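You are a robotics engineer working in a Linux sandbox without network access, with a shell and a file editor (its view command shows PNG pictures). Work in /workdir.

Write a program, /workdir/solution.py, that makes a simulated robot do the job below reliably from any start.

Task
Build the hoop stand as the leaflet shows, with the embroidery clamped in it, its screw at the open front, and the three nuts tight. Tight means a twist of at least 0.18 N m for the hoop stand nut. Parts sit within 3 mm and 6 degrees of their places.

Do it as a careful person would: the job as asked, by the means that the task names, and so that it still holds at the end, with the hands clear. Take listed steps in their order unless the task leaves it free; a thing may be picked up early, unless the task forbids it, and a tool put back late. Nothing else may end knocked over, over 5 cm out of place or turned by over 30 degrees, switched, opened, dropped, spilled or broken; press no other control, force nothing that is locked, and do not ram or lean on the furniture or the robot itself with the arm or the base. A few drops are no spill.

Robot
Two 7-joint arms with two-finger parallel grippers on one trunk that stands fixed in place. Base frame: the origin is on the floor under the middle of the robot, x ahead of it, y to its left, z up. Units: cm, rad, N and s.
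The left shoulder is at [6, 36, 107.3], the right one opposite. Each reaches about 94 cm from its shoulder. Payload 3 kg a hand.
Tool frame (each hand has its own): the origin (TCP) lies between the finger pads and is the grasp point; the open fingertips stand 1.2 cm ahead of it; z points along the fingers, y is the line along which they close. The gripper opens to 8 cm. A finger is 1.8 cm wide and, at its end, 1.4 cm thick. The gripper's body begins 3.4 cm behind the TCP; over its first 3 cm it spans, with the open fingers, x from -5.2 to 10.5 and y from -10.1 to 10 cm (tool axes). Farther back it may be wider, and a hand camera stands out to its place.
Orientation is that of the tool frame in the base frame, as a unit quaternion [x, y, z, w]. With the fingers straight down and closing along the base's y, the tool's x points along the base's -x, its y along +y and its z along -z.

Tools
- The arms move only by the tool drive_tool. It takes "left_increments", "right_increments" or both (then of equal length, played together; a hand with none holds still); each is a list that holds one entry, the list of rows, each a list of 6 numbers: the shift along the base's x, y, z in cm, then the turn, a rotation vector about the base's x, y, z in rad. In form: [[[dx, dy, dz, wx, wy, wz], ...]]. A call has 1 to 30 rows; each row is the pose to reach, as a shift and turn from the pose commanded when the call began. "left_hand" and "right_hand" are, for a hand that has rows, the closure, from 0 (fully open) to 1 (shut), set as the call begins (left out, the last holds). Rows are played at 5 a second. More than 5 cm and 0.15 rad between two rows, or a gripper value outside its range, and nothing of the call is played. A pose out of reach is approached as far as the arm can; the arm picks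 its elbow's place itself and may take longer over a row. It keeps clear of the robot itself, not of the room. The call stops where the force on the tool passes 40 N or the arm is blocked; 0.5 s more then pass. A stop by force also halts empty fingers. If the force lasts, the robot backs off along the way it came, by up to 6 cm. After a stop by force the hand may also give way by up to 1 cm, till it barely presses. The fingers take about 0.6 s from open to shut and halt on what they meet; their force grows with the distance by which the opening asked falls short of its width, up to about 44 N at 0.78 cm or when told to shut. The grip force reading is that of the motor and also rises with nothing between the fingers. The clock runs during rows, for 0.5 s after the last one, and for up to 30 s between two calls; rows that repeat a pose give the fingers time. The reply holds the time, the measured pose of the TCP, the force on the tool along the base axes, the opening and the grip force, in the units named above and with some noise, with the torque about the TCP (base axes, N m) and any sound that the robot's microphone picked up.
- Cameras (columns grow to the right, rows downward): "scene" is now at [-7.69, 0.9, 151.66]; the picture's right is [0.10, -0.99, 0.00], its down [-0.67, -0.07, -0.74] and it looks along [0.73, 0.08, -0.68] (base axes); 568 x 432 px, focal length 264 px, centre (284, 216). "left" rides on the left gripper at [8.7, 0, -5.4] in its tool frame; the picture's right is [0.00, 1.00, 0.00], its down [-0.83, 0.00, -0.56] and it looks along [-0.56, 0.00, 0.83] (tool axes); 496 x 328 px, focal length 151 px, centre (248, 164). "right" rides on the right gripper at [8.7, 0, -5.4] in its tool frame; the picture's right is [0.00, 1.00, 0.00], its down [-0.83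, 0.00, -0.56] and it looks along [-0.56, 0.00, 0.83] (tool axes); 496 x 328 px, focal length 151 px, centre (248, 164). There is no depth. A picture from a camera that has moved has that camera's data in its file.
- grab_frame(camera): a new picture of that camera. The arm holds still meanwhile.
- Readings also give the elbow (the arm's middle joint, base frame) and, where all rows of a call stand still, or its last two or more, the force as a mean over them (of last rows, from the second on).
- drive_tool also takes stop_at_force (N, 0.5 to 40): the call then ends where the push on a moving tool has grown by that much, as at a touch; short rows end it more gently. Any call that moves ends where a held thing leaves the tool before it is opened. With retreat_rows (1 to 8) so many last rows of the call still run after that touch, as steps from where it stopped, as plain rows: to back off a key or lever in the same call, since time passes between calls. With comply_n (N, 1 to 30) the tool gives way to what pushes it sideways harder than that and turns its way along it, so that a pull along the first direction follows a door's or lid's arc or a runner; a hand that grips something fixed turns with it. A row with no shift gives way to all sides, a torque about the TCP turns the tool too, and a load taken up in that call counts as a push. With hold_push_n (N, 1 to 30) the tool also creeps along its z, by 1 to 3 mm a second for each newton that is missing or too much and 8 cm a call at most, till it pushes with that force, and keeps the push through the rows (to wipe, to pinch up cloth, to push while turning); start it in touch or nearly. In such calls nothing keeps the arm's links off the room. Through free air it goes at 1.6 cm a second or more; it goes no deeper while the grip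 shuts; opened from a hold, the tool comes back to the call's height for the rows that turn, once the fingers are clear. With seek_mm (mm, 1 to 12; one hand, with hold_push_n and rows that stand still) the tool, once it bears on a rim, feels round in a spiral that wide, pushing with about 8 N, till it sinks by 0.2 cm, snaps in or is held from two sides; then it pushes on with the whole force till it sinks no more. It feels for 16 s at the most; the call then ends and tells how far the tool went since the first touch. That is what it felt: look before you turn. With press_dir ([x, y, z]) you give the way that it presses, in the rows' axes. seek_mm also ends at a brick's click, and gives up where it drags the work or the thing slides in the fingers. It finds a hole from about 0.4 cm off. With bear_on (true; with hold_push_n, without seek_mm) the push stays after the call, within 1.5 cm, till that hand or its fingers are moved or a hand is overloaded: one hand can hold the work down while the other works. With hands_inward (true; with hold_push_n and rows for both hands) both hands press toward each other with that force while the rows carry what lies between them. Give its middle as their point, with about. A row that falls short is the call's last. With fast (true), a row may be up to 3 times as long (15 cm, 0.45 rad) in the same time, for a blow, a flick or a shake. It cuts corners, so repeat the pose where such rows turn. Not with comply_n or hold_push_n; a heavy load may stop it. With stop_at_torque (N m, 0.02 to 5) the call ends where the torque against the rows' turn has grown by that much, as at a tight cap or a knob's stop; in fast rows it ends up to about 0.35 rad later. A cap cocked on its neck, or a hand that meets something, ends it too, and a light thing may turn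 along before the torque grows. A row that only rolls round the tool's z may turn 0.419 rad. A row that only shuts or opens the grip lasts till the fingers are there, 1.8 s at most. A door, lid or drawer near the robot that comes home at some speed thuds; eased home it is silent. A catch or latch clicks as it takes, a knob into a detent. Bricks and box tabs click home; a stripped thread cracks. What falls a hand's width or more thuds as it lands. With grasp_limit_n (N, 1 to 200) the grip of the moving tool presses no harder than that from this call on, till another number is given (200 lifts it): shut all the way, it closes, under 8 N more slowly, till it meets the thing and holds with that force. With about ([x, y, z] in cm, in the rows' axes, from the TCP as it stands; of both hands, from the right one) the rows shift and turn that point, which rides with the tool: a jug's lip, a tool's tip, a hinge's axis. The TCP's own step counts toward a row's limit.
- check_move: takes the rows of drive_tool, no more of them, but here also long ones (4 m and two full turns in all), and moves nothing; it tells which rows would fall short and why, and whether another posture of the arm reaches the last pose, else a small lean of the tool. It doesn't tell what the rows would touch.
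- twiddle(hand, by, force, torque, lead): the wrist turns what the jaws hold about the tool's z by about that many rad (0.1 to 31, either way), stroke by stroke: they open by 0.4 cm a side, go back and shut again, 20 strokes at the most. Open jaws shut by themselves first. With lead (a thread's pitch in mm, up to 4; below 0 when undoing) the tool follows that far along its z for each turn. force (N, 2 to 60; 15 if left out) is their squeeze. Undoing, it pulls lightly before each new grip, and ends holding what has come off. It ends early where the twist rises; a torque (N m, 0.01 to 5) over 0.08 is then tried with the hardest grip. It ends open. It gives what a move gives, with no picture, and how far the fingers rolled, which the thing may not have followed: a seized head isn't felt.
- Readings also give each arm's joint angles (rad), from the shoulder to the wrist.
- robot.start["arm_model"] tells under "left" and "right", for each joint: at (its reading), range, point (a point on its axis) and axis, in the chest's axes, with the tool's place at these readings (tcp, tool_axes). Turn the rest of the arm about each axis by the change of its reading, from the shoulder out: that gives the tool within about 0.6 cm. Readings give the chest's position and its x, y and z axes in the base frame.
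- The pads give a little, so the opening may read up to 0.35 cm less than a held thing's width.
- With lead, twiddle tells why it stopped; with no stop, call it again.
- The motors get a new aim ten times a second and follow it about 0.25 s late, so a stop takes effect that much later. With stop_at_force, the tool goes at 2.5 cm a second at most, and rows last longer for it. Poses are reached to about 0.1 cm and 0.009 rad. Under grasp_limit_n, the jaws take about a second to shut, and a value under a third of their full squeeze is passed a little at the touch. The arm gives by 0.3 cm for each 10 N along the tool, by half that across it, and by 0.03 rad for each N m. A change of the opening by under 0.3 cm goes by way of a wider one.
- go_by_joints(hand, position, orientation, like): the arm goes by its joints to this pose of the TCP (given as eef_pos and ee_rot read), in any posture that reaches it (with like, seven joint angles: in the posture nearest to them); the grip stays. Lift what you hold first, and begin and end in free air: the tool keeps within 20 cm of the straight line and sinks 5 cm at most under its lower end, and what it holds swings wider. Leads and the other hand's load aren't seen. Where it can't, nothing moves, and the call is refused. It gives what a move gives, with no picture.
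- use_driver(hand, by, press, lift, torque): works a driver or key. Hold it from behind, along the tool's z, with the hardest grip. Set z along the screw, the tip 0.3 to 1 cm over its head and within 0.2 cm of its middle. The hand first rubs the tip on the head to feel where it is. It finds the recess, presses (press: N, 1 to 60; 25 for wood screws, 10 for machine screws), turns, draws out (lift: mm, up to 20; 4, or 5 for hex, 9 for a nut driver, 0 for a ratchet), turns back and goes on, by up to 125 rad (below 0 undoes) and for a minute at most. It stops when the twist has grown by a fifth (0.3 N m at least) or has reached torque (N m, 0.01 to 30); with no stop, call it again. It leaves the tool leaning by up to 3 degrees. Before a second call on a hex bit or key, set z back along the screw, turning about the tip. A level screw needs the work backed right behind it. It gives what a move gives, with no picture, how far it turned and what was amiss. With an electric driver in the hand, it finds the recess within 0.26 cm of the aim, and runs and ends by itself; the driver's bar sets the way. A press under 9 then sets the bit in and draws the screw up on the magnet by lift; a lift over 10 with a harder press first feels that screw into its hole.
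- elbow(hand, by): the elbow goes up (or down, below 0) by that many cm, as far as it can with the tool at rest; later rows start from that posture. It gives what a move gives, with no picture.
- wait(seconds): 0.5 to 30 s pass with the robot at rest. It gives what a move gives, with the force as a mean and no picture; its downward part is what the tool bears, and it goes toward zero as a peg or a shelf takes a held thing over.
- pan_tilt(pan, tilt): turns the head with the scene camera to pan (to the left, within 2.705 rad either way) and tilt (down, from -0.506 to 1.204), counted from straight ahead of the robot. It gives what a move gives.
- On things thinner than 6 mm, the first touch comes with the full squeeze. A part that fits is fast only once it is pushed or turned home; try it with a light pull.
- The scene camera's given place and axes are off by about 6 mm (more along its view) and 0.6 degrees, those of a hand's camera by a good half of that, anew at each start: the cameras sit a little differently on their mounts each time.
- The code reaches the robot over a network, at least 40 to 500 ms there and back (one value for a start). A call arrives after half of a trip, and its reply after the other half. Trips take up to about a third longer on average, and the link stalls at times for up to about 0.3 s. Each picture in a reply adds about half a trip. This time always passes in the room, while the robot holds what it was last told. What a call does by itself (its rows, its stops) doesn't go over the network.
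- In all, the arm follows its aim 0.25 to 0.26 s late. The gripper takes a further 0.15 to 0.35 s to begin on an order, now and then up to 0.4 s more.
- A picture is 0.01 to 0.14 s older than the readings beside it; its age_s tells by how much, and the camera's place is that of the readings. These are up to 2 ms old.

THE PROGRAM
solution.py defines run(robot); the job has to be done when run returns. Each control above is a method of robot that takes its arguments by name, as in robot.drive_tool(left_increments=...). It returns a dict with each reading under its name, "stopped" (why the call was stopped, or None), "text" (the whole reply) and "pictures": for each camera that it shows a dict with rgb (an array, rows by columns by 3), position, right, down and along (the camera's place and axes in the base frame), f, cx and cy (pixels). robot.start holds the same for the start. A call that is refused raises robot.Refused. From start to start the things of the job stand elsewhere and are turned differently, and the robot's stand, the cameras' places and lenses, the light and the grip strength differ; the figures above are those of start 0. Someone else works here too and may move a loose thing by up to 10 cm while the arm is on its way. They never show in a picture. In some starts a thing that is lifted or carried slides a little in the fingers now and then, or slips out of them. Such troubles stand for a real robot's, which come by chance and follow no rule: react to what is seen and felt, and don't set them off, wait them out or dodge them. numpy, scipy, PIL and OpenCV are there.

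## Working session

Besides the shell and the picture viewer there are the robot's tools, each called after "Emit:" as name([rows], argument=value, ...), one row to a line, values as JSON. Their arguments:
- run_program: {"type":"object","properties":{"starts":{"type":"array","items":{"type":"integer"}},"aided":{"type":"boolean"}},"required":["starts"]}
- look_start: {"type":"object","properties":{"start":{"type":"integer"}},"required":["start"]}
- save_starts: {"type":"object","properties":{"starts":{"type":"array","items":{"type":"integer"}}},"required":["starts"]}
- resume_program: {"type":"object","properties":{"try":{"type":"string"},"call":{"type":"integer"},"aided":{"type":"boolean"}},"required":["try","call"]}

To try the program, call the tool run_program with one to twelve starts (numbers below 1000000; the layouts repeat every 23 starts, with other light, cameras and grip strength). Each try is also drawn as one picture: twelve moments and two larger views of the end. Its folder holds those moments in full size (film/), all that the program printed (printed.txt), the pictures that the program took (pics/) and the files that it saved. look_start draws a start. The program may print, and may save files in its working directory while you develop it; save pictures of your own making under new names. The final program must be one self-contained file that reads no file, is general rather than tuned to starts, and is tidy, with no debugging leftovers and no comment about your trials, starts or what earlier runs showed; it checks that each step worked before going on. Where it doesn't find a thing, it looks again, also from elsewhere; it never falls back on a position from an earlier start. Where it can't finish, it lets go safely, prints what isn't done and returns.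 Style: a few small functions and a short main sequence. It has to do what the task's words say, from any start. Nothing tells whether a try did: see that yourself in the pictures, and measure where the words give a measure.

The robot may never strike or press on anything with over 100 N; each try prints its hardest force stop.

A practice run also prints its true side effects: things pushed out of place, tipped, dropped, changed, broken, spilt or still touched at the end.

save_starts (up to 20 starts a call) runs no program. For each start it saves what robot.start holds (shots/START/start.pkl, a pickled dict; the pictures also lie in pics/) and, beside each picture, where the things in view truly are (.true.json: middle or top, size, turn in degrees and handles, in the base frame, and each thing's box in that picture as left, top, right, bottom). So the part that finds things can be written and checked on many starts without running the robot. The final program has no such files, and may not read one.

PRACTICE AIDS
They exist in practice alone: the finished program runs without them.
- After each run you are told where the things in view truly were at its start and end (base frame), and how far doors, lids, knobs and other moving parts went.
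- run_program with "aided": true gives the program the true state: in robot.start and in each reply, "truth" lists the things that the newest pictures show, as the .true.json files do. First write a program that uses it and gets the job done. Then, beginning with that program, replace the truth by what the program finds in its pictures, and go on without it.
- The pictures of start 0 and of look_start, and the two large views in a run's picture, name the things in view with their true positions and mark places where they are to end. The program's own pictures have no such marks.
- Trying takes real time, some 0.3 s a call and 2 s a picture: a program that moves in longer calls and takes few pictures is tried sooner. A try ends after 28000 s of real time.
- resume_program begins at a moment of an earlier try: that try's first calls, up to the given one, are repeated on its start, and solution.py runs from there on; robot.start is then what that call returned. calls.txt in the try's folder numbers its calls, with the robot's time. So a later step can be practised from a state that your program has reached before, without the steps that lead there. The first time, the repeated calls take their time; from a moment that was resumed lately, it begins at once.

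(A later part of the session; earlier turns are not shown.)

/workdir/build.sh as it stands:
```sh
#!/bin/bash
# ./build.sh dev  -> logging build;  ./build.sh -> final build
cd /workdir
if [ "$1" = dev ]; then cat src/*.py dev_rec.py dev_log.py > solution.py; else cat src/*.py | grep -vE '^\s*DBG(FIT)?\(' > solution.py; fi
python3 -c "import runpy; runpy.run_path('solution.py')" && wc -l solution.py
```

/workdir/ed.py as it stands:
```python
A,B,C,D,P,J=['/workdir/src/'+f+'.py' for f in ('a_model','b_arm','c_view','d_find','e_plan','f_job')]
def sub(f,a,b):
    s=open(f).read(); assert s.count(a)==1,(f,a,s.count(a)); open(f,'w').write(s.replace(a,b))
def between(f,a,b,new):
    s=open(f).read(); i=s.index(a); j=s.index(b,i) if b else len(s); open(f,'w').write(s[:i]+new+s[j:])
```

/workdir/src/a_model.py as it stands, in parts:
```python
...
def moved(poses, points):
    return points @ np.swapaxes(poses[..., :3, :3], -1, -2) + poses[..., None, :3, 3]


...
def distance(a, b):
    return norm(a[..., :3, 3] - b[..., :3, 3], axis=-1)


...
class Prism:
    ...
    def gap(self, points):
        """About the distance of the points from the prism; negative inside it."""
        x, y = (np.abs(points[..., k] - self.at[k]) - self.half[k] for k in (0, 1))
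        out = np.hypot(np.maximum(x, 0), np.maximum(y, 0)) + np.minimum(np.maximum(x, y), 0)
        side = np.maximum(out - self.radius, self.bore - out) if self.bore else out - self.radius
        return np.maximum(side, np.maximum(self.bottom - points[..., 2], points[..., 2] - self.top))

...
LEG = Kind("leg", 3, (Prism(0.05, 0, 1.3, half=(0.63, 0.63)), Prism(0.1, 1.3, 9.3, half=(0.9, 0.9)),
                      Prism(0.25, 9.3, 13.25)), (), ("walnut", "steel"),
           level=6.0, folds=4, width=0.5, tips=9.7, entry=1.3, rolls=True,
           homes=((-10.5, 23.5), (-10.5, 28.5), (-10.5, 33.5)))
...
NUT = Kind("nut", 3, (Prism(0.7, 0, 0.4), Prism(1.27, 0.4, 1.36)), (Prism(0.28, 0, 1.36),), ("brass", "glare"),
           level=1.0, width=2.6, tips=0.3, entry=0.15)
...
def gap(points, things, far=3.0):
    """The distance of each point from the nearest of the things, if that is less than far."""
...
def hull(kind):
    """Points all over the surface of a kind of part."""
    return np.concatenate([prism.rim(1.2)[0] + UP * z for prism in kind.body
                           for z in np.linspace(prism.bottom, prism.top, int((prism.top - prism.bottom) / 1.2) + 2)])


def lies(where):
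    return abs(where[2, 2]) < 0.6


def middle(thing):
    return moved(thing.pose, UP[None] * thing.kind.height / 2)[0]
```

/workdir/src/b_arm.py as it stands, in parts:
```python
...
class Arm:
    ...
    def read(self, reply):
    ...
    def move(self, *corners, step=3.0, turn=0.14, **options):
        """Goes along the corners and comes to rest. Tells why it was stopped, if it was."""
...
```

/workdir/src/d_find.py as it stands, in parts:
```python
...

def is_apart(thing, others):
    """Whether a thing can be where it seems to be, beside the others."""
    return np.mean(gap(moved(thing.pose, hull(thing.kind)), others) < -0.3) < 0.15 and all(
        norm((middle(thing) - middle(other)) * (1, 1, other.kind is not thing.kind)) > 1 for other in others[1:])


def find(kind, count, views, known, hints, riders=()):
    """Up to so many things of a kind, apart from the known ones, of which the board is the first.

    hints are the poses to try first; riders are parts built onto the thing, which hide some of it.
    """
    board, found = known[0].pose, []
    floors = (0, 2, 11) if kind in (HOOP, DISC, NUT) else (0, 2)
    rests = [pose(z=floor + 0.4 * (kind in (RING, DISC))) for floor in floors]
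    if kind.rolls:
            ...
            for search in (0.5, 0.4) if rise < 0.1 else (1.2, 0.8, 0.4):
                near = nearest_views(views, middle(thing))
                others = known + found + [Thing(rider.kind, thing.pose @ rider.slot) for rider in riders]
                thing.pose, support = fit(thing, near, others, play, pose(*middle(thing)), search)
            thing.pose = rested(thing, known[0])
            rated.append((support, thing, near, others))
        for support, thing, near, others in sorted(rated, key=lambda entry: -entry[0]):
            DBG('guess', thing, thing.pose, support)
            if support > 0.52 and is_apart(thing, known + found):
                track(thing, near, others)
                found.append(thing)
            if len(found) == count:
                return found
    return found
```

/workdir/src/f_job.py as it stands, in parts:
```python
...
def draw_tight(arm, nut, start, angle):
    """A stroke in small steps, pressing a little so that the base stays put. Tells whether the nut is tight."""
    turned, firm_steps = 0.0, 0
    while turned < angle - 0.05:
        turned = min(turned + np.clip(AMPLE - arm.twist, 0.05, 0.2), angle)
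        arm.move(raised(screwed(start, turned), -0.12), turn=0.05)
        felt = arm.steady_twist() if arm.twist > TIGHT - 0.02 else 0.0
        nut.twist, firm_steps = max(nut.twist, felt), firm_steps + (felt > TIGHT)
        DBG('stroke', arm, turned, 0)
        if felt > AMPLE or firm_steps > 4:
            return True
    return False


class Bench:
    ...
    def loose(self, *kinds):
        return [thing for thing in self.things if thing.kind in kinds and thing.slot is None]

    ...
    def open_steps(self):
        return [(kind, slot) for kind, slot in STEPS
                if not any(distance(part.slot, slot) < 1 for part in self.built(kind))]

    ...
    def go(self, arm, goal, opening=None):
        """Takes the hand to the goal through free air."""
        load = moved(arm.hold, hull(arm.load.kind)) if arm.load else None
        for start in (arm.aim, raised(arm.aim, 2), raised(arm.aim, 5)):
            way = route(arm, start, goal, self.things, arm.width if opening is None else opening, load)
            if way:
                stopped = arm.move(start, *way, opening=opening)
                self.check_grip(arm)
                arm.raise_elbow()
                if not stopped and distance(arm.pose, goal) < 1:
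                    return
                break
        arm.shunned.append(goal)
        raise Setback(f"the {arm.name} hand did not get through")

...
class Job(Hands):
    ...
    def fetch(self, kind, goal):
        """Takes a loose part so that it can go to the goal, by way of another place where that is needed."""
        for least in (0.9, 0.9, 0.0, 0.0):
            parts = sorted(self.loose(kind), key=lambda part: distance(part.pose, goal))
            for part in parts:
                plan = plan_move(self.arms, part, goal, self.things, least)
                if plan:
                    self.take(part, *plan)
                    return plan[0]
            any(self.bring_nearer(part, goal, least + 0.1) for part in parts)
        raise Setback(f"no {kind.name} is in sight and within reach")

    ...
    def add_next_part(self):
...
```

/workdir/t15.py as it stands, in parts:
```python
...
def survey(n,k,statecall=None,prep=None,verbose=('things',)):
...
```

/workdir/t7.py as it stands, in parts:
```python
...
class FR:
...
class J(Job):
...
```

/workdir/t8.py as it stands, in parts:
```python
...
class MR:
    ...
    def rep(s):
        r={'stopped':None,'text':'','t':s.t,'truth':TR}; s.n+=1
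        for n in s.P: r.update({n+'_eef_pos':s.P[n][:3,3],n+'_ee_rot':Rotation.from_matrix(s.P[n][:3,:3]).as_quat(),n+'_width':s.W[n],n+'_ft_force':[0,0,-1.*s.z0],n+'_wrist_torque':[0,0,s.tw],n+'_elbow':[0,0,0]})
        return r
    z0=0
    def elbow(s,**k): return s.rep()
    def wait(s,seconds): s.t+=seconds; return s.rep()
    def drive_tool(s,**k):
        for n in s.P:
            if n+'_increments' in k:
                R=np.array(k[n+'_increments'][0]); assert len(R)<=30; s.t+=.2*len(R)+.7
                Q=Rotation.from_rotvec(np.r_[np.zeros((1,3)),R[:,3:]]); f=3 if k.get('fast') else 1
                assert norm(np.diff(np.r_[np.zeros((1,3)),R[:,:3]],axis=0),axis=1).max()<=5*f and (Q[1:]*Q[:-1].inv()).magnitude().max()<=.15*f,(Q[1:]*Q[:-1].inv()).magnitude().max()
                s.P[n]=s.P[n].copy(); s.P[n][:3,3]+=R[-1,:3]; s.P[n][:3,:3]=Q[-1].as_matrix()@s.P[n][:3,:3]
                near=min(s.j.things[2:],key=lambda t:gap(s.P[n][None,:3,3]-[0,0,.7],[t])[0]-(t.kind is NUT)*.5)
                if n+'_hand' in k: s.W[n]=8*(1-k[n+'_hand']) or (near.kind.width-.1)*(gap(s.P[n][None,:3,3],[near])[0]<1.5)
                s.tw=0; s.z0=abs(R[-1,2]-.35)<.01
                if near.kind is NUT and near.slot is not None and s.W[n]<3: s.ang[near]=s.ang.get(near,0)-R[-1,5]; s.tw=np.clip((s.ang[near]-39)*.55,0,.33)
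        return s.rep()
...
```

```bash
cd /workdir && for s in 23 35; do grep -B7 "missed the nut" runs/029_start$s/log.txt | cut -c1-200; grep "track base" runs/029_start$s/log.txt | tail -2;  grep " strokes " runs/029_start$s/log.txt | tail -1; done
```

```text
4074 STOP stopped in row 4 (left hand): the torque grew by the amount asked; the commanded pose is now the measured one
4078  6510s p193 feel [[-0.4, -0.8, 0.1, 0.3], [-0.02, 0.06, 0.04, 0.04]]
4078  6510s p193 stroke 1.30 [70.84 10.85 89.98] twist 0.04 f [-1.7  0.3 -0.3] w 0.0 ([73.2, 11.5, 89.0], -117.0) TRUE-rel(-0.15 0.11 0.03 y-6 t1) STOP 
4079 STOP stopped in row 6 (left hand): the torque grew by the amount asked; the commanded pose is now the measured one
4083  6518s p193 feel [[-0.5, 0.2, -0.5, -0.0], [0.0, 0.0, 0.0, 0.0]]
4083  6518s p193 stroke 1.91 [70.91 11.03 90.04] twist 0.0 f [-0.4  1.4  0. ] w 0.0 ([73.8, 11.1, 89.2], -117.0) TRUE-rel(-0.15 -0.23 0.03 y-5 t1) STOP 
4084  6521s p193 stroke 2.62 [71.17 10.75 89.70] twist 0.06 f [-2.4  1.4  1.4] w 0.0 ([73.8, 11.2, 88.9], -118.0) TRUE-rel(-0.25 0.06 -0.07 y-6 t-0)  
Looking again: the fingers missed the nut
2777  4684s p190 track base [77.47 2.95 75.00] moved 0.02 sup 0.79  err(-0.03 0.05 -0.00 y0 t0)
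2779  4684s p192 track base [77.47 2.96 75.00] moved 0.01 sup 0.79  err(-0.03 0.06 -0.00 y0 t0)
2778  4684s p191 strokes left [71.09 10.65 89.75  1.05  0.    0.  ] 2.617993877991494
5188 STOP stopped in row 7 (left hand): the torque grew by the amount asked; the commanded pose is now the measured one
5192  6560s p181 feel [[-0.1, -2.1, -1.2, -1.5], [0.02, 0.01, 0.06, 0.03]]
5192  6560s p181 stroke 2.14 [74.26 17.22 90.18] twist 0.03 f [-3.4  0.8  1.5] w 0.0 ([77.0, 17.6, 89.6], -68.0) TRUE-rel(0.36 -0.39 0.13 y-21 t3) STOP 
5193 STOP stopped in row 4 (left hand): the torque grew by the amount asked; the commanded pose is now the measured one
5197  6566s p181 feel [[-1.5, -1.5, -2.2, -0.9], [0.01, -0.02, 0.01, 0.0]]
5197  6566s p181 stroke 2.44 [74.43 17.28 90.24] twist 0.0 f [-3.1  1.   0.9] w 0.0 ([77.2, 17.5, 89.6], -64.0) TRUE-rel(0.45 -0.40 0.13 y-20 t3) STOP 
5198  6567s p181 stroke 2.62 [74.72 17.00 89.94] twist 0.02 f [-5.3  1.9  3.1] w 0.0 ([77.4, 17.1, 89.4], -61.0) TRUE-rel(0.14 -0.34 0.03 y-20 t2)  
Looking again: the fingers missed the nut
4321  5564s p178 track base [81.27 16.14 75.00] moved 0.01 sup 0.90  err(0.07 0.04 -0.00 y-1 t0)
4332  5584s p180 track base [81.29 16.15 75.00] moved 0.02 sup 0.92  err(0.09 0.05 -0.00 y-0 t0)
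4330  5581s p179 strokes left [74.6  17.02 89.75  1.31  0.    0.  ] 2.617993877991494
```

```bash
cd /workdir && cat > e.py <<'E'
from ed import *
between(D,'def is_apart','def find(kind','''def is_apart(thing, board, others):
    """Whether a thing can be where it seems to be, beside the others."""
    if gap(middle(thing), [board]) < -0.3 or np.mean(gap(moved(thing.pose, hull(thing.kind)), others) < -0.3) > 0.15:
        return False
    return all(norm((middle(thing) - middle(other)) * (1, 1, other.kind is not thing.kind)) > 1 for other in others)


''')
sub(D,'is_apart(thing, known + found)','is_apart(thing, known[0], known[1:] + found)')
sub(J,'''    while turned < angle - 0.05:
''','''    while turned < angle - 0.05 and arm.width > NUT.width - 0.3:
''')
E
python3 e.py; export OMP_NUM_THREADS=1
python3 - <<'E'
s=open('/workdir/t8.py').read()
s=s.replace("        return s.rep()\nexec","        r=s.rep(); r['stopped']='as was asked' if k.get('stop_at_torque',9)<s.tw else None\n        return r\nexec").replace("s.ang[near]-39","s.ang[near]-37.5")
open('/workdir/t8.py','w').write(s)
E
timeout 300 python3 t8.py 13 >/tmp/o.txt 2>&1; grep LOGFAIL /tmp/o.txt | sort | uniq -c | head -4; tail -3 /tmp/o.txt | cut -c1-200; cat > t16.py <<'E'
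from t15 import *
import t7
j=survey('29:25',83,verbose=())
k=t7.J(FR()); k.out=[]; k.things=j.things; k.base=j.base; dv.DBG=lambda *a:0; t=time.time()
try:
    while k.open_steps()[0][0] is LEG: k.add_next_part(); print(k.out,time.time()-t)
except Setback as e: print(e,k.out,time.time()-t)
E
timeout 280 python3 t16.py
```

```text
 725  1541s p-1 end nut TRUE-rel(-11.73 -0.78 -13.78 y-0 t-0)
 725  1541s p-1 end []
13 sim 706.2000000000002 1541.300000000005 calls 726 cpu 20.522745609283447
29:25 time 42.3 open ['leg', 'leg'] 17
['leL5'] 1.7091658115386963
['leL5', 'leL2'] 3.568479299545288
no leg is in sight and within reach ['leL5', 'leL2'] 5.567889213562012
```

```bash
cd /workdir && cat > e.py <<'E'
from ed import *
between(J,'        for least in (0.9, 0.9, 0.0, 0.0):','            for part in parts:\n                plan =','''        for fallen, least in itertools.product((True, False), (0.9, 0.9, 0.0, 0.0)):
            parts = [part for part in self.loose(kind) if lies(part.pose) == fallen]
            parts.sort(key=lambda part: distance(part.pose, goal))
''')
sub(J,'stopped = arm.move(start, *way, opening=opening)','stopped = arm.move(start, *way, step=2.0 if arm.load else 3.0, opening=opening)')
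E
python3 e.py; export OMP_NUM_THREADS=1; timeout 280 python3 t7.py 16,12; ./build.sh dev
```

```text
16 (17 things, 18s) SLIDE[-6.5  0. ] piL2 piR3 puL3 blR-5 diL0 >(75,22) nuR-3?0.3 >(71,-17) leL3 nuR0 >(62,-26) leL2 leL2 seL0 hoR0 diR4 diL1 diL1 nuR-4 nuR0 nuR1 CL1.0 TL3/1.3 TR-0/2.6 TL-0/2.6
12 (17 things, 14s) piL0 piL0 puR1 blR3 >(62,-24) blL3 leL3 leL2 leL2 seL0 hoR0 >(78,-7) hoL1 diL2!0.0 diL2 diL-1 nuL3 nuL2 nuL0 CL1.0 TL3/1.3 TL3/1.8 TL-0/2.6
1601 solution.py
```

Emit:
run_program(starts=[49,50,52,54,55,57,59,60,61,62,64,66], aided=true)

```text
start 49: the program ran to its end; ended at 2701 s after 1054 calls; force stops 0; side effects: none; picture: runs/030_start49/film.png
truly, at the start (base frame, cm): hoop stand base middle [83.7, -7.5, 76.0], turned -90.0 degrees; walnut leg middle [65.5, 26.0, 81.6], turned -90.0 degrees; walnut leg middle [65.5, 21.0, 81.6], turned -90.0 degrees; walnut leg middle [65.5, 16.0, 81.6], turned -90.0 degrees; hoop seat ring middle [81.5, 18.0, 77.0], turned -90.0 degrees; beaded embroidery hoop middle [82.2, -32.5, 75.7], turned -90.0 degrees; walnut clamp disc middle [65.5, 9.3, 76.0], turned -90.0 degrees; walnut clamp disc middle [65.5, 2.7, 76.0], turned -90.0 degrees; walnut clamp disc middle [65.5, -3.9, 76.0], turned -90.0 degrees; brass spool pin middle [65.5, -26.7, 78.1], turned -90.0 degrees; purple nylon reel middle [60.1, -17.2, 76.9], turned -118.0 degrees; brass spool pin middle [65.5, -30.7, 78.1], turned -90.0 degrees; blue nylon reel middle [65.8, -45.1, 76.9], turned 38.0 degrees; hoop stand nut middle [65.5, -10.3, 75.7], turned -90.0 degrees; hoop stand nut middle [65.5, -15.9, 75.7], turned -90.0 degrees; hoop stand nut middle [65.5, -21.5, 75.7], turned -90.0 degrees
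truly, at the end (base frame, cm): hoop stand base middle [77.8, -4.7, 76.0], turned -93.0 degrees; walnut leg middle [70.9, -12.1, 82.3], turned -96.0 degrees; walnut leg middle [71.6, 3.2, 82.3], turned -94.0 degrees; walnut leg middle [84.4, -5.1, 82.3], turned -96.0 degrees; hoop seat ring middle [76.6, -4.6, 86.2], turned -93.0 degrees; beaded embroidery hoop middle [74.9, -4.7, 86.6], turned -91.0 degrees; walnut clamp disc middle [71.6, 3.2, 87.8], turned -94.0 degrees; walnut clamp disc middle [84.4, -5.0, 87.8], turned -95.0 degrees; walnut clamp disc middle [70.9, -12.0, 87.8], turned -95.0 degrees; brass spool pin middle [84.9, 4.0, 78.6], turned -50.0 degrees; purple nylon reel middle [84.8, 4.0, 78.9], turned -91.0 degrees; hoop stand nut middle [84.4, -5.1, 88.9], turned -86.0 degrees; hoop stand nut middle [71.6, 3.2, 88.9], turned -86.0 degrees; hoop stand nut middle [70.9, -12.1, 88.9], turned -161.0 degrees; green bead board middle [76.0, -7.5, 75.2], turned -90.0 degrees; hoop stand leaflet middle [102.9, -4.5, 87.3], turned -89.0 degrees
ses), **options))
                        ~~~~~~~~~~~~~~~~~~~~~^^^^^^^^^^^^^^^^^^^^^^^^^^^^^^^
  File "solution.py", line 1527, in call
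    if s.last['t'] > 2700 or s.n > 1700: raise TimeoutError('dev cap')
                                         ^^^^^^^^^^^^^^^^^^^^^^^^^^^^^
TimeoutError: dev cap

start 50: the program ran to its end; ended at 2703 s after 1374 calls; force stops 0; side effects: none; picture: runs/030_start50/film.png
truly, at the start (base frame, cm): hoop stand base middle [83.7, 2.5, 76.0], turned -90.0 degrees; walnut leg middle [65.5, 36.0, 81.6], turned -90.0 degrees; walnut leg middle [65.5, 31.0, 81.6], turned -90.0 degrees; walnut leg middle [65.5, 26.0, 81.6], turned -90.0 degrees; hoop seat ring middle [78.3, 37.7, 76.6], turned -82.0 degrees; beaded embroidery hoop middle [83.1, -24.0, 75.7], turned 92.0 degrees; walnut clamp disc middle [65.5, 19.3, 76.0], turned -90.0 degrees; walnut clamp disc middle [65.5, 12.7, 76.0], turned -90.0 degrees; walnut clamp disc middle [65.5, 6.1, 76.0], turned -90.0 degrees; brass spool pin middle [65.5, -16.7, 78.1], turned -90.0 degrees; purple nylon reel middle [71.2, 0.1, 76.9], turned -28.0 degrees; brass spool pin middle [65.5, -20.7, 78.1], turned -90.0 degrees; blue nylon reel middle [78.0, -35.9, 76.9], turned -150.0 degrees; hoop stand nut middle [65.5, -0.3, 75.7], turned -90.0 degrees; hoop stand nut middle [65.5, -5.9, 75.7], turned -90.0 degrees; hoop stand nut middle [65.5, -11.5, 75.7], turned -90.0 degrees
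truly, at the end (base frame, cm): hoop stand base middle [77.7, 2.4, 76.0], turned -91.0 degrees; walnut leg middle [71.3, 10.1, 82.4], turned -95.0 degrees; walnut leg middle [71.1, -5.1, 82.3], turned -94.0 degrees; walnut leg middle [84.4, 2.3, 82.3], turned 176.0 degrees; hoop seat ring middle [76.7, 2.4, 86.2], turned -91.0 degrees; beaded embroidery hoop middle [74.9, 2.6, 86.6], turned -94.0 degrees; walnut clamp disc middle [71.2, -5.1, 87.8], turned -92.0 degrees; walnut clamp disc middle [84.3, 2.3, 87.8], turned -74.0 degrees; walnut clamp disc middle [71.3, 10.1, 87.8], turned -62.0 degrees; brass spool pin middle [84.5, 11.3, 78.6], turned -61.0 degrees; purple nylon reel middle [84.5, 11.3, 78.9], turned 167.0 degrees; blue nylon reel middle [84.4, -6.7, 78.9], turned -134.0 degrees; hoop stand nut middle [71.3, 10.1, 88.9], turned -161.0 degrees; hoop stand nut middle [84.4, 2.3, 88.9], turned -137.0 degrees; hoop stand nut middle [71.1, -5.1, 88.9], turned -142.0 degrees; green bead board middle [76.0, 2.5, 75.2], turned -90.0 degrees
camera=self.name)["pictures"][self.name]
              ~~~~~~~~~~~~~~~~~~~~~^^^^^^^^^^^^^^^^^^
  File "solution.py", line 1527, in call
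    if s.last['t'] > 2700 or s.n > 1700: raise TimeoutError('dev cap')
                                         ^^^^^^^^^^^^^^^^^^^^^^^^^^^^^
TimeoutError: dev cap

start 52: the program ran to its end; ended at 2557 s after 1287 calls; force stops 0; side effects: none; picture: runs/030_start52/film.png
truly, at the start (base frame, cm): hoop stand base middle [83.7, 2.5, 76.0], turned -90.0 degrees; walnut leg middle [65.5, 36.0, 81.6], turned -90.0 degrees; walnut leg middle [65.5, 31.0, 81.6], turned -90.0 degrees; walnut leg middle [65.5, 26.0, 81.6], turned -90.0 degrees; hoop seat ring middle [79.1, 38.4, 76.6], turned 160.0 degrees; beaded embroidery hoop middle [82.2, -22.5, 75.7], turned -90.0 degrees; walnut clamp disc middle [65.5, 19.3, 76.0], turned -90.0 degrees; walnut clamp disc middle [65.5, 12.7, 76.0], turned -90.0 degrees; walnut clamp disc middle [65.5, 6.1, 76.0], turned -90.0 degrees; brass spool pin middle [65.5, -16.7, 78.1], turned -90.0 degrees; purple nylon reel middle [73.2, -34.5, 76.9], turned 78.0 degrees; brass spool pin middle [65.5, -20.7, 78.1], turned -90.0 degrees; blue nylon reel middle [70.1, 0.0, 76.9], turned 83.0 degrees; hoop stand nut middle [65.5, -0.3, 75.7], turned -90.0 degrees; hoop stand nut middle [65.5, -5.9, 75.7], turned -90.0 degrees; hoop stand nut middle [65.5, -11.5, 75.7], turned -90.0 degrees
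truly, at the end (base frame, cm): hoop stand base middle [77.6, 2.0, 76.0], turned -91.0 degrees; walnut leg middle [71.3, 9.7, 82.3], turned -95.0 degrees; walnut leg middle [70.9, -5.5, 82.3], turned -93.0 degrees; walnut leg middle [84.3, 1.8, 82.3], turned 176.0 degrees; hoop seat ring middle [75.0, 1.2, 86.2], turned 149.0 degrees; beaded embroidery hoop middle [74.7, 2.1, 86.6], turned -96.0 degrees; walnut clamp disc middle [71.3, 9.7, 87.8], turned -77.0 degrees; walnut clamp disc middle [70.9, -5.5, 87.8], turned -105.0 degrees; walnut clamp disc middle [84.2, 1.8, 87.8], turned -76.0 degrees; blue nylon reel middle [84.0, -7.2, 78.9], turned 6.0 degrees; hoop stand nut middle [71.3, 9.7, 88.9], turned -134.0 degrees; hoop stand nut middle [84.3, 1.8, 88.9], turned -130.0 degrees; hoop stand nut middle [70.9, -5.5, 88.9], turned -105.0 degrees
Looking again: a nut does not get tight
Looking again: a nut does not get tight
Looking again: a nut does not get tight
Looking again: a nut does not get tight
Looking again: a nut does not get tight
Not done: a nut is not tight; a nut is not tight; a nut is not tight

start 54: the program ran to its end; ended at 736 s after 243 calls; force stops 0; side effects: none; picture: runs/030_start54/film.png
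truly, at the start (base frame, cm): hoop stand base middle [83.9, -2.7, 76.0], turned -93.0 degrees; walnut leg middle [70.5, 31.0, 81.6], turned -90.0 degrees; walnut leg middle [70.5, 26.0, 81.6], turned -90.0 degrees; walnut leg middle [70.5, 21.0, 81.6], turned -90.0 degrees; hoop seat ring middle [86.9, 26.8, 76.5], turned -84.0 degrees; beaded embroidery hoop middle [87.2, -27.5, 75.7], turned -90.0 degrees; walnut clamp disc middle [70.5, 14.3, 76.0], turned -90.0 degrees; walnut clamp disc middle [70.5, 7.7, 76.0], turned -90.0 degrees; walnut clamp disc middle [70.5, 1.1, 76.0], turned -90.0 degrees; brass spool pin middle [70.5, -21.7, 78.1], turned -90.0 degrees; purple nylon reel middle [81.1, -39.9, 76.9], turned 83.0 degrees; brass spool pin middle [70.5, -25.7, 78.1], turned -90.0 degrees; blue nylon reel middle [75.2, -43.6, 75.3], turned 170.0 degrees; hoop stand nut middle [70.5, -5.3, 75.7], turned -90.0 degrees; hoop stand nut middle [70.5, -10.9, 75.7], turned -90.0 degrees; hoop stand nut middle [70.5, -16.5, 75.7], turned -90.0 degrees
truly, at the end (base frame, cm): hoop stand base middle [82.0, -2.0, 76.0], turned -94.0 degrees; walnut leg middle [70.5, 31.0, 81.6], turned -90.0 degrees; walnut leg middle [70.5, 26.0, 81.6], turned -90.0 degrees; walnut leg middle [70.5, 21.0, 81.6], turned -90.0 degrees; hoop seat ring middle [86.9, 26.8, 76.5], turned -84.0 degrees; beaded embroidery hoop middle [87.2, -27.5, 75.7], turned -90.0 degrees; walnut clamp disc middle [70.5, 14.3, 76.0], turned -90.0 degrees; walnut clamp disc middle [70.5, 7.7, 76.0], turned -90.0 degrees; walnut clamp disc middle [70.5, 1.1, 76.0], turned -90.0 degrees; brass spool pin middle [89.3, 6.5, 78.6], turned -49.0 degrees; purple nylon reel middle [81.1, -39.9, 76.9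], turned 83.0 degrees; brass spool pin middle [70.5, -25.7, 78.1], turned -90.0 degrees; blue nylon reel middle [75.2, -43.6, 75.3], turned 170.0 degrees; hoop stand nut middle [70.5, -5.3, 75.7], turned -90.0 degrees; hoop stand nut middle [70.5, -10.9, 75.7], turned -90.0 degrees; hoop stand nut middle [70.5, -16.5, 75.7], turned -90.0 degrees
uilt in; a blue reel is not built in; a leg is not built in; a leg is not built in; a leg is not built in; a seat ring is not built in; a hoop is not built in; a disc is not built in; a disc is not built in; a disc is not built in; a nut is not built in; a nut is not built in; a nut is not built in

start 55: the program ran to its end; ended at 2703 s after 1186 calls; force stops 0; side effects: none; picture: runs/030_start55/film.png
truly, at the start (base frame, cm): hoop stand base middle [83.7, -2.5, 76.0], turned -90.0 degrees; walnut leg middle [65.5, 31.0, 81.6], turned -90.0 degrees; walnut leg middle [65.5, 26.0, 81.6], turned -90.0 degrees; walnut leg middle [65.5, 21.0, 81.6], turned -90.0 degrees; hoop seat ring middle [81.4, 31.5, 76.2], turned -2.0 degrees; beaded embroidery hoop middle [83.1, -25.3, 75.7], turned -89.0 degrees; walnut clamp disc middle [65.5, 14.3, 76.0], turned -90.0 degrees; walnut clamp disc middle [65.5, 7.7, 76.0], turned -90.0 degrees; walnut clamp disc middle [65.5, 1.1, 76.0], turned -90.0 degrees; brass spool pin middle [65.5, -21.7, 78.1], turned -90.0 degrees; purple nylon reel middle [57.7, -28.2, 75.9], turned 26.0 degrees; brass spool pin middle [65.5, -25.7, 78.1], turned -90.0 degrees; blue nylon reel middle [70.1, -45.4, 75.9], turned 140.0 degrees; hoop stand nut middle [64.7, -3.6, 75.7], turned 22.0 degrees; hoop stand nut middle [65.5, -10.9, 75.7], turned -90.0 degrees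; hoop stand nut middle [65.5, -16.5, 75.7], turned -90.0 degrees
truly, at the end (base frame, cm): hoop stand base middle [77.2, -2.2, 76.0], turned -92.0 degrees; walnut leg middle [70.4, -9.6, 82.3], turned -97.0 degrees; walnut leg middle [71.0, 5.7, 82.3], turned -96.0 degrees; walnut leg middle [83.9, -2.5, 82.3], turned -96.0 degrees; hoop seat ring middle [74.7, -1.2, 86.2], turned 28.0 degrees; beaded embroidery hoop middle [74.6, -2.1, 86.6], turned -92.0 degrees; walnut clamp disc middle [71.1, 5.7, 87.8], turned -78.0 degrees; walnut clamp disc middle [83.9, -2.5, 87.8], turned -64.0 degrees; walnut clamp disc middle [70.4, -9.5, 87.8], turned -3.0 degrees; blue nylon reel middle [83.6, -11.5, 78.9], turned -162.0 degrees; hoop stand nut middle [70.4, -9.6, 88.9], turned -88.0 degrees; hoop stand nut middle [83.9, -2.5, 88.9], turned -83.0 degrees; hoop stand nut middle [71.0, 5.7, 88.9], turned -101.0 degrees; green bead board middle [76.0, -2.5, 75.2], turned -90.0 degrees; hoop stand leaflet middle [103.4, -7.4, 87.3], turned -89.0 degrees
camera=self.name)["pictures"][self.name]
              ~~~~~~~~~~~~~~~~~~~~~^^^^^^^^^^^^^^^^^^
  File "solution.py", line 1527, in call
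    if s.last['t'] > 2700 or s.n > 1700: raise TimeoutError('dev cap')
                                         ^^^^^^^^^^^^^^^^^^^^^^^^^^^^^
TimeoutError: dev cap

start 57: the program ran to its end; ended at 2700 s after 1308 calls; force stops 0; side effects: hst nut is still touched; picture: runs/030_start57/film.png
truly, at the start (base frame, cm): hoop stand base middle [83.7, 7.5, 76.0], turned -90.0 degrees; walnut leg middle [65.5, 41.0, 81.6], turned -90.0 degrees; walnut leg middle [65.5, 36.0, 81.6], turned -90.0 degrees; walnut leg middle [65.5, 31.0, 81.6], turned -90.0 degrees; hoop seat ring middle [77.7, 37.7, 77.0], turned 3.0 degrees; beaded embroidery hoop middle [82.2, -17.5, 75.7], turned -90.0 degrees; walnut clamp disc middle [65.5, 24.3, 76.0], turned -90.0 degrees; walnut clamp disc middle [65.5, 17.7, 76.0], turned -90.0 degrees; walnut clamp disc middle [65.5, 11.1, 76.0], turned -90.0 degrees; brass spool pin middle [65.5, -11.7, 78.1], turned -90.0 degrees; purple nylon reel middle [70.9, -33.6, 75.9], turned 156.0 degrees; brass spool pin middle [65.5, -15.7, 78.1], turned -90.0 degrees; blue nylon reel middle [69.7, -3.5, 76.9], turned 103.0 degrees; hoop stand nut middle [65.5, 4.7, 75.7], turned -90.0 degrees; hoop stand nut middle [65.5, -0.9, 75.7], turned -90.0 degrees; hoop stand nut middle [65.5, -6.5, 75.7], turned -90.0 degrees
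truly, at the end (base frame, cm): hoop stand base middle [77.1, 4.9, 76.0], turned -91.0 degrees; walnut leg middle [70.8, 12.7, 82.3], turned -96.0 degrees; walnut leg middle [70.4, -2.6, 82.3], turned -94.0 degrees; walnut leg middle [83.8, 4.7, 82.4], turned 176.0 degrees; hoop seat ring middle [74.6, 5.8, 86.2], turned 29.0 degrees; beaded embroidery hoop middle [74.3, 4.9, 86.6], turned -93.0 degrees; walnut clamp disc middle [70.8, 12.6, 87.8], turned -76.0 degrees; walnut clamp disc middle [70.5, -2.6, 87.8], turned -105.0 degrees; walnut clamp disc middle [83.8, 4.7, 87.8], turned -77.0 degrees; purple nylon reel middle [84.1, 13.8, 78.9], turned 111.0 degrees; brass spool pin middle [83.7, -4.3, 78.6], turned -76.0 degrees; blue nylon reel middle [83.7, -4.2, 78.9], turned 87.0 degrees; hoop stand nut middle [70.8, 12.7, 88.9], turned -118.0 degrees; hoop stand nut middle [83.8, 4.7, 88.9], turned -133.0 degrees; hoop stand nut middle [70.4, -2.6, 88.9], turned -97.0 degrees; green bead board middle [76.0, 7.6, 75.2], turned -90.0 degrees
y_twist
    self.read(self.robot.wait(seconds=0.5))
              ~~~~~~~~~~~~~~~^^^^^^^^^^^^^
  File "solution.py", line 1527, in call
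    if s.last['t'] > 2700 or s.n > 1700: raise TimeoutError('dev cap')
                                         ^^^^^^^^^^^^^^^^^^^^^^^^^^^^^
TimeoutError: dev cap

start 59: the program ran to its end; ended at 2552 s after 1210 calls; force stops 0; side effects: none; picture: runs/030_start59/film.png
truly, at the start (base frame, cm): hoop stand base middle [83.7, 7.5, 76.0], turned -90.0 degrees; walnut leg middle [65.5, 41.0, 81.6], turned -90.0 degrees; walnut leg middle [65.5, 36.0, 81.6], turned -90.0 degrees; walnut leg middle [65.5, 31.0, 81.6], turned -90.0 degrees; hoop seat ring middle [79.3, 43.2, 76.2], turned -5.0 degrees; beaded embroidery hoop middle [82.2, -17.5, 75.7], turned -90.0 degrees; walnut clamp disc middle [65.5, 24.3, 76.0], turned -90.0 degrees; walnut clamp disc middle [65.5, 17.7, 76.0], turned -90.0 degrees; walnut clamp disc middle [65.5, 11.1, 76.0], turned -90.0 degrees; brass spool pin middle [65.5, -11.7, 78.1], turned -90.0 degrees; purple nylon reel middle [70.3, -10.4, 76.9], turned 20.0 degrees; brass spool pin middle [65.5, -15.7, 78.1], turned -90.0 degrees; blue nylon reel middle [80.5, -6.8, 76.9], turned 126.0 degrees; hoop stand nut middle [65.5, 4.7, 75.7], turned -90.0 degrees; hoop stand nut middle [65.5, -0.9, 75.7], turned -90.0 degrees; hoop stand nut middle [65.5, -6.5, 75.7], turned -90.0 degrees
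truly, at the end (base frame, cm): hoop stand base middle [77.7, 6.5, 76.0], turned -91.0 degrees; walnut leg middle [71.4, 14.3, 82.3], turned -95.0 degrees; walnut leg middle [71.0, -1.0, 82.3], turned -93.0 degrees; walnut leg middle [84.4, 6.3, 82.3], turned 176.0 degrees; hoop seat ring middle [76.6, 6.5, 86.2], turned -91.0 degrees; beaded embroidery hoop middle [75.1, 6.6, 86.6], turned -90.0 degrees; walnut clamp disc middle [71.1, -1.0, 87.8], turned -91.0 degrees; walnut clamp disc middle [84.3, 6.4, 87.8], turned -16.0 degrees; walnut clamp disc middle [71.3, 14.2, 87.8], turned -93.0 degrees; brass spool pin middle [84.2, -2.7, 78.6], turned -117.0 degrees; blue nylon reel middle [84.2, -2.8, 78.9], turned 84.0 degrees; hoop stand nut middle [71.4, 14.3, 88.9], turned -81.0 degrees; hoop stand nut middle [84.4, 6.3, 88.9], turned -117.0 degrees; hoop stand nut middle [71.0, -1.0, 88.9], turned -88.0 degrees
n: the nut is not where it was
Looking again: a nut does not get tight
Looking again: a nut does not get tight
Looking again: a nut does not get tight
Looking again: a nut does not get tight
Looking again: a nut does not get tight
Not done: a nut is not tight; a nut is not tight; a nut is not tight

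start 60: the program ran to its end; ended at 2700 s after 1196 calls; force stops 0; side effects: none; picture: runs/030_start60/film.png
truly, at the start (base frame, cm): hoop stand base middle [88.7, -7.5, 76.0], turned -90.0 degrees; walnut leg middle [70.5, 26.0, 81.6], turned -90.0 degrees; walnut leg middle [70.5, 21.0, 81.6], turned -90.0 degrees; walnut leg middle [70.5, 16.0, 81.6], turned -90.0 degrees; hoop seat ring middle [84.1, 22.2, 77.0], turned -94.0 degrees; beaded embroidery hoop middle [87.2, -32.5, 75.7], turned -90.0 degrees; walnut clamp disc middle [70.5, 9.3, 76.0], turned -90.0 degrees; walnut clamp disc middle [70.5, 2.7, 76.0], turned -90.0 degrees; walnut clamp disc middle [70.5, -3.9, 76.0], turned -90.0 degrees; brass spool pin middle [70.5, -26.7, 78.1], turned -90.0 degrees; purple nylon reel middle [77.1, -11.2, 76.9], turned 82.0 degrees; brass spool pin middle [70.5, -30.7, 78.1], turned -90.0 degrees; blue nylon reel middle [65.8, -36.6, 76.9], turned 52.0 degrees; hoop stand nut middle [70.5, -10.3, 75.7], turned -90.0 degrees; hoop stand nut middle [70.5, -15.9, 75.7], turned -90.0 degrees; hoop stand nut middle [70.5, -21.5, 75.7], turned -90.0 degrees
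truly, at the end (base frame, cm): hoop stand base middle [81.9, -12.4, 76.0], turned -94.0 degrees; walnut leg middle [74.9, -19.5, 82.3], turned 172.0 degrees; walnut leg middle [76.0, -4.3, 82.3], turned -97.0 degrees; walnut leg middle [88.6, -12.8, 82.3], turned -97.0 degrees; hoop seat ring middle [79.3, -13.0, 86.2], turned 146.0 degrees; beaded embroidery hoop middle [79.3, -12.1, 86.6], turned -95.0 degrees; walnut clamp disc middle [74.9, -19.5, 87.8], turned -109.0 degrees; walnut clamp disc middle [76.0, -4.3, 87.8], turned -19.0 degrees; walnut clamp disc middle [88.6, -12.9, 87.8], turned -97.0 degrees; purple nylon reel middle [89.3, -3.9, 78.9], turned -145.0 degrees; hoop stand nut middle [76.0, -4.3, 88.9], turned -83.0 degrees; hoop stand nut middle [74.9, -19.5, 88.9], turned -125.0 degrees; green bead board middle [81.0, -7.5, 75.2], turned -90.0 degrees; hoop stand leaflet middle [109.7, -7.1, 87.3], turned -86.0 degrees
camera=self.name)["pictures"][self.name]
              ~~~~~~~~~~~~~~~~~~~~~^^^^^^^^^^^^^^^^^^
  File "solution.py", line 1527, in call
    if s.last['t'] > 2700 or s.n > 1700: raise TimeoutError('dev cap')
                                         ^^^^^^^^^^^^^^^^^^^^^^^^^^^^^
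TimeoutError: dev cap

start 61: the program ran to its end; ended at 2494 s after 1266 calls; force stops 0; side effects: none; picture: runs/030_start61/film.png
truly, at the start (base frame, cm): hoop stand base middle [88.1, 12.5, 76.0], turned -89.0 degrees; walnut leg middle [69.5, 45.9, 81.6], turned -89.0 degrees; walnut leg middle [69.6, 40.9, 81.6], turned -89.0 degrees; walnut leg middle [69.6, 35.9, 81.6], turned -89.0 degrees; hoop seat ring middle [83.1, 50.4, 76.3], turned -85.0 degrees; beaded embroidery hoop middle [86.8, -12.5, 75.7], turned -89.0 degrees; walnut clamp disc middle [69.7, 29.2, 76.0], turned -89.0 degrees; walnut clamp disc middle [69.8, 22.6, 76.0], turned -89.0 degrees; walnut clamp disc middle [69.8, 16.0, 76.0], turned -89.0 degrees; brass spool pin middle [70.1, -6.8, 78.1], turned -89.0 degrees; purple nylon reel middle [65.8, -24.1, 76.9], turned -156.0 degrees; brass spool pin middle [70.1, -10.8, 78.1], turned -89.0 degrees; blue nylon reel middle [70.8, -30.1, 75.9], turned -73.0 degrees; hoop stand nut middle [69.9, 9.6, 75.7], turned -89.0 degrees; hoop stand nut middle [70.0, 4.0, 75.7], turned -89.0 degrees; hoop stand nut middle [70.0, -1.6, 75.7], turned -89.0 degrees
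truly, at the end (base frame, cm): hoop stand base middle [82.0, 15.8, 76.0], turned -92.0 degrees; walnut leg middle [75.8, 23.7, 82.3], turned -96.0 degrees; walnut leg middle [75.3, 8.5, 82.3], turned -95.0 degrees; walnut leg middle [88.7, 15.6, 82.3], turned 175.0 degrees; hoop seat ring middle [80.9, 15.9, 86.2], turned -92.0 degrees; beaded embroidery hoop middle [79.3, 15.9, 86.6], turned -95.0 degrees; walnut clamp disc middle [75.8, 23.7, 87.8], turned -87.0 degrees; walnut clamp disc middle [88.7, 15.5, 87.8], turned -107.0 degrees; walnut clamp disc middle [75.3, 8.5, 87.8], turned -106.0 degrees; purple nylon reel middle [89.1, 24.6, 78.9], turned -72.0 degrees; brass spool pin middle [88.4, 6.6, 78.6], turned -63.0 degrees; blue nylon reel middle [88.4, 6.6, 78.9], turned -107.0 degrees; hoop stand nut middle [88.7, 15.6, 88.9], turned -144.0 degrees; hoop stand nut middle [75.3, 8.5, 88.9], turned -149.0 degrees; hoop stand nut middle [75.8, 23.7, 88.9], turned -102.0 degrees
urple reel is not where it was
Looking again: a nut does not get tight
Looking again: a nut does not get tight
Looking again: a nut does not get tight
Looking again: a nut does not get tight
Looking again: a nut does not get tight
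Not done: a nut is not tight; a nut is not tight; a nut is not tight

start 62: the program ran to its end; ended at 2704 s after 1425 calls; force stops 0; side effects: none; picture: runs/030_start62/film.png
truly, at the start (base frame, cm): hoop stand base middle [83.7, 2.5, 76.0], turned -90.0 degrees; walnut leg middle [65.5, 36.0, 81.6], turned -90.0 degrees; walnut leg middle [65.5, 31.0, 81.6], turned -90.0 degrees; walnut leg middle [65.5, 26.0, 81.6], turned -90.0 degrees; hoop seat ring middle [76.9, 37.2, 76.2], turned -90.0 degrees; beaded embroidery hoop middle [82.2, -22.5, 75.7], turned -90.0 degrees; walnut clamp disc middle [65.5, 19.3, 76.0], turned -90.0 degrees; walnut clamp disc middle [65.5, 12.7, 76.0], turned -90.0 degrees; walnut clamp disc middle [65.5, 6.1, 76.0], turned -90.0 degrees; brass spool pin middle [65.5, -16.7, 78.1], turned -90.0 degrees; purple nylon reel middle [63.1, -24.2, 76.9], turned -107.0 degrees; brass spool pin middle [65.5, -20.7, 78.1], turned -90.0 degrees; blue nylon reel middle [60.3, -39.9, 75.3], turned 171.0 degrees; hoop stand nut middle [65.5, -0.3, 75.7], turned -90.0 degrees; hoop stand nut middle [65.1, -4.4, 75.7], turned -168.0 degrees; hoop stand nut middle [65.5, -11.5, 75.7], turned -90.0 degrees
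truly, at the end (base frame, cm): hoop stand base middle [77.0, 3.2, 76.0], turned -93.0 degrees; walnut leg middle [70.9, 11.1, 82.3], turned -97.0 degrees; walnut leg middle [70.1, -4.1, 82.3], turned -95.0 degrees; walnut leg middle [83.7, 2.9, 82.3], turned 176.0 degrees; hoop seat ring middle [76.0, 3.3, 86.2], turned -93.0 degrees; beaded embroidery hoop middle [74.3, 3.5, 86.6], turned -92.0 degrees; walnut clamp disc middle [70.2, -4.0, 87.8], turned -91.0 degrees; walnut clamp disc middle [83.6, 3.0, 87.8], turned -48.0 degrees; walnut clamp disc middle [70.9, 11.1, 87.8], turned -64.0 degrees; blue nylon reel middle [83.3, -6.2, 78.9], turned -93.0 degrees; hoop stand nut middle [70.9, 11.1, 88.9], turned -168.0 degrees; hoop stand nut middle [83.7, 2.9, 88.9], turned 157.0 degrees; hoop stand nut middle [70.1, -4.1, 88.9], turned -148.0 degrees; green bead board middle [76.0, 2.6, 75.2], turned -90.0 degrees; hoop stand leaflet middle [103.8, 6.0, 87.3], turned -89.0 degrees
camera=self.name)["pictures"][self.name]
              ~~~~~~~~~~~~~~~~~~~~~^^^^^^^^^^^^^^^^^^
  File "solution.py", line 1527, in call
    if s.last['t'] > 2700 or s.n > 1700: raise TimeoutError('dev cap')
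                                         ^^^^^^^^^^^^^^^^^^^^^^^^^^^^^
TimeoutError: dev cap

start 64: the program ran to its end; ended at 2305 s after 1065 calls; force stops 0; side effects: none; picture: runs/030_start64/film.png
truly, at the start (base frame, cm): hoop stand base middle [83.7, 2.5, 76.0], turned -90.0 degrees; walnut leg middle [65.5, 36.0, 81.6], turned -90.0 degrees; walnut leg middle [65.5, 31.0, 81.6], turned -90.0 degrees; walnut leg middle [65.5, 26.0, 81.6], turned -90.0 degrees; hoop seat ring middle [80.2, 33.5, 76.2], turned 101.0 degrees; beaded embroidery hoop middle [82.2, -22.5, 75.7], turned -90.0 degrees; walnut clamp disc middle [65.5, 19.3, 76.0], turned -90.0 degrees; walnut clamp disc middle [65.5, 12.7, 76.0], turned -90.0 degrees; walnut clamp disc middle [65.5, 6.1, 76.0], turned -90.0 degrees; brass spool pin middle [65.5, -16.7, 78.1], turned -90.0 degrees; purple nylon reel middle [63.6, -24.2, 76.9], turned 63.0 degrees; brass spool pin middle [65.5, -20.7, 78.1], turned -90.0 degrees; blue nylon reel middle [68.9, -22.5, 76.9], turned 131.0 degrees; hoop stand nut middle [65.5, -0.3, 75.7], turned -90.0 degrees; hoop stand nut middle [65.5, -5.9, 75.7], turned -90.0 degrees; hoop stand nut middle [65.5, -11.5, 75.7], turned -90.0 degrees
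truly, at the end (base frame, cm): hoop stand base middle [77.8, 1.9, 76.0], turned -91.0 degrees; walnut leg middle [71.5, 9.7, 82.3], turned -94.0 degrees; walnut leg middle [71.1, -5.6, 82.3], turned -94.0 degrees; walnut leg middle [84.4, 1.8, 82.3], turned 177.0 degrees; hoop seat ring middle [75.2, 1.1, 86.2], turned 149.0 degrees; beaded embroidery hoop middle [75.2, 2.0, 86.6], turned -90.0 degrees; walnut clamp disc middle [71.1, -5.6, 87.8], turned -91.0 degrees; walnut clamp disc middle [84.4, 1.7, 87.8], turned -76.0 degrees; walnut clamp disc middle [71.4, 9.6, 87.8], turned -61.0 degrees; blue nylon reel middle [84.3, -7.3, 78.9], turned 130.0 degrees; hoop stand nut middle [71.5, 9.7, 88.9], turned -114.0 degrees; hoop stand nut middle [84.4, 1.8, 88.9], turned -130.0 degrees; hoop stand nut middle [71.1, -5.6, 88.9], turned -97.0 degrees
Looking again: a nut does not get tight
Looking again: a nut does not get tight
Looking again: a nut does not get tight
Looking again: a nut does not get tight
Looking again: a nut does not get tight
Not done: a nut is not tight; a nut is not tight; a nut is not tight

start 66: the program ran to its end; ended at 2397 s after 1232 calls; force stops 0; side effects: none; picture: runs/030_start66/film.png
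truly, at the start (base frame, cm): hoop stand base middle [83.7, 2.5, 76.0], turned -90.0 degrees; walnut leg middle [65.5, 36.0, 81.6], turned -90.0 degrees; walnut leg middle [65.5, 31.0, 81.6], turned -90.0 degrees; walnut leg middle [65.5, 26.0, 81.6], turned -90.0 degrees; hoop seat ring middle [82.4, 36.9, 76.2], turned 89.0 degrees; beaded embroidery hoop middle [82.2, -22.5, 75.7], turned -90.0 degrees; walnut clamp disc middle [65.5, 19.3, 76.0], turned -90.0 degrees; walnut clamp disc middle [65.5, 12.7, 76.0], turned -90.0 degrees; walnut clamp disc middle [65.5, 6.1, 76.0], turned -90.0 degrees; brass spool pin middle [65.5, -16.7, 78.1], turned -90.0 degrees; purple nylon reel middle [69.6, -33.2, 76.9], turned 144.0 degrees; brass spool pin middle [65.5, -20.7, 78.1], turned -90.0 degrees; blue nylon reel middle [61.3, -23.7, 76.9], turned -67.0 degrees; hoop stand nut middle [65.5, -0.3, 75.7], turned -90.0 degrees; hoop stand nut middle [65.5, -5.9, 75.7], turned -90.0 degrees; hoop stand nut middle [66.9, -13.0, 75.7], turned 24.0 degrees
truly, at the end (base frame, cm): hoop stand base middle [77.3, 2.2, 76.0], turned -91.0 degrees; walnut leg middle [70.9, 9.9, 82.3], turned -95.0 degrees; walnut leg middle [70.7, -5.3, 82.3], turned -94.0 degrees; walnut leg middle [84.0, 2.0, 82.3], turned 176.0 degrees; hoop seat ring middle [74.8, 3.1, 86.2], turned 29.0 degrees; beaded embroidery hoop middle [74.7, 2.3, 86.6], turned -90.0 degrees; walnut clamp disc middle [70.7, -5.4, 87.8], turned -90.0 degrees; walnut clamp disc middle [84.0, 2.1, 87.8], turned -61.0 degrees; walnut clamp disc middle [70.9, 9.9, 87.8], turned -61.0 degrees; blue nylon reel middle [83.8, -7.0, 78.9], turned -96.0 degrees; hoop stand nut middle [70.9, 9.9, 88.9], turned -127.0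 degrees; hoop stand nut middle [84.0, 2.0, 88.9], turned -127.0 degrees; hoop stand nut middle [70.7, -5.3, 88.9], turned 13.0 degrees
Looking again: a nut does not get tight
Looking again: a nut does not get tight
Looking again: a nut does not get tight
Looking again: a nut does not get tight
Looking again: a nut does not get tight
Not done: a nut is not tight; a nut is not tight; a nut is not tight
```

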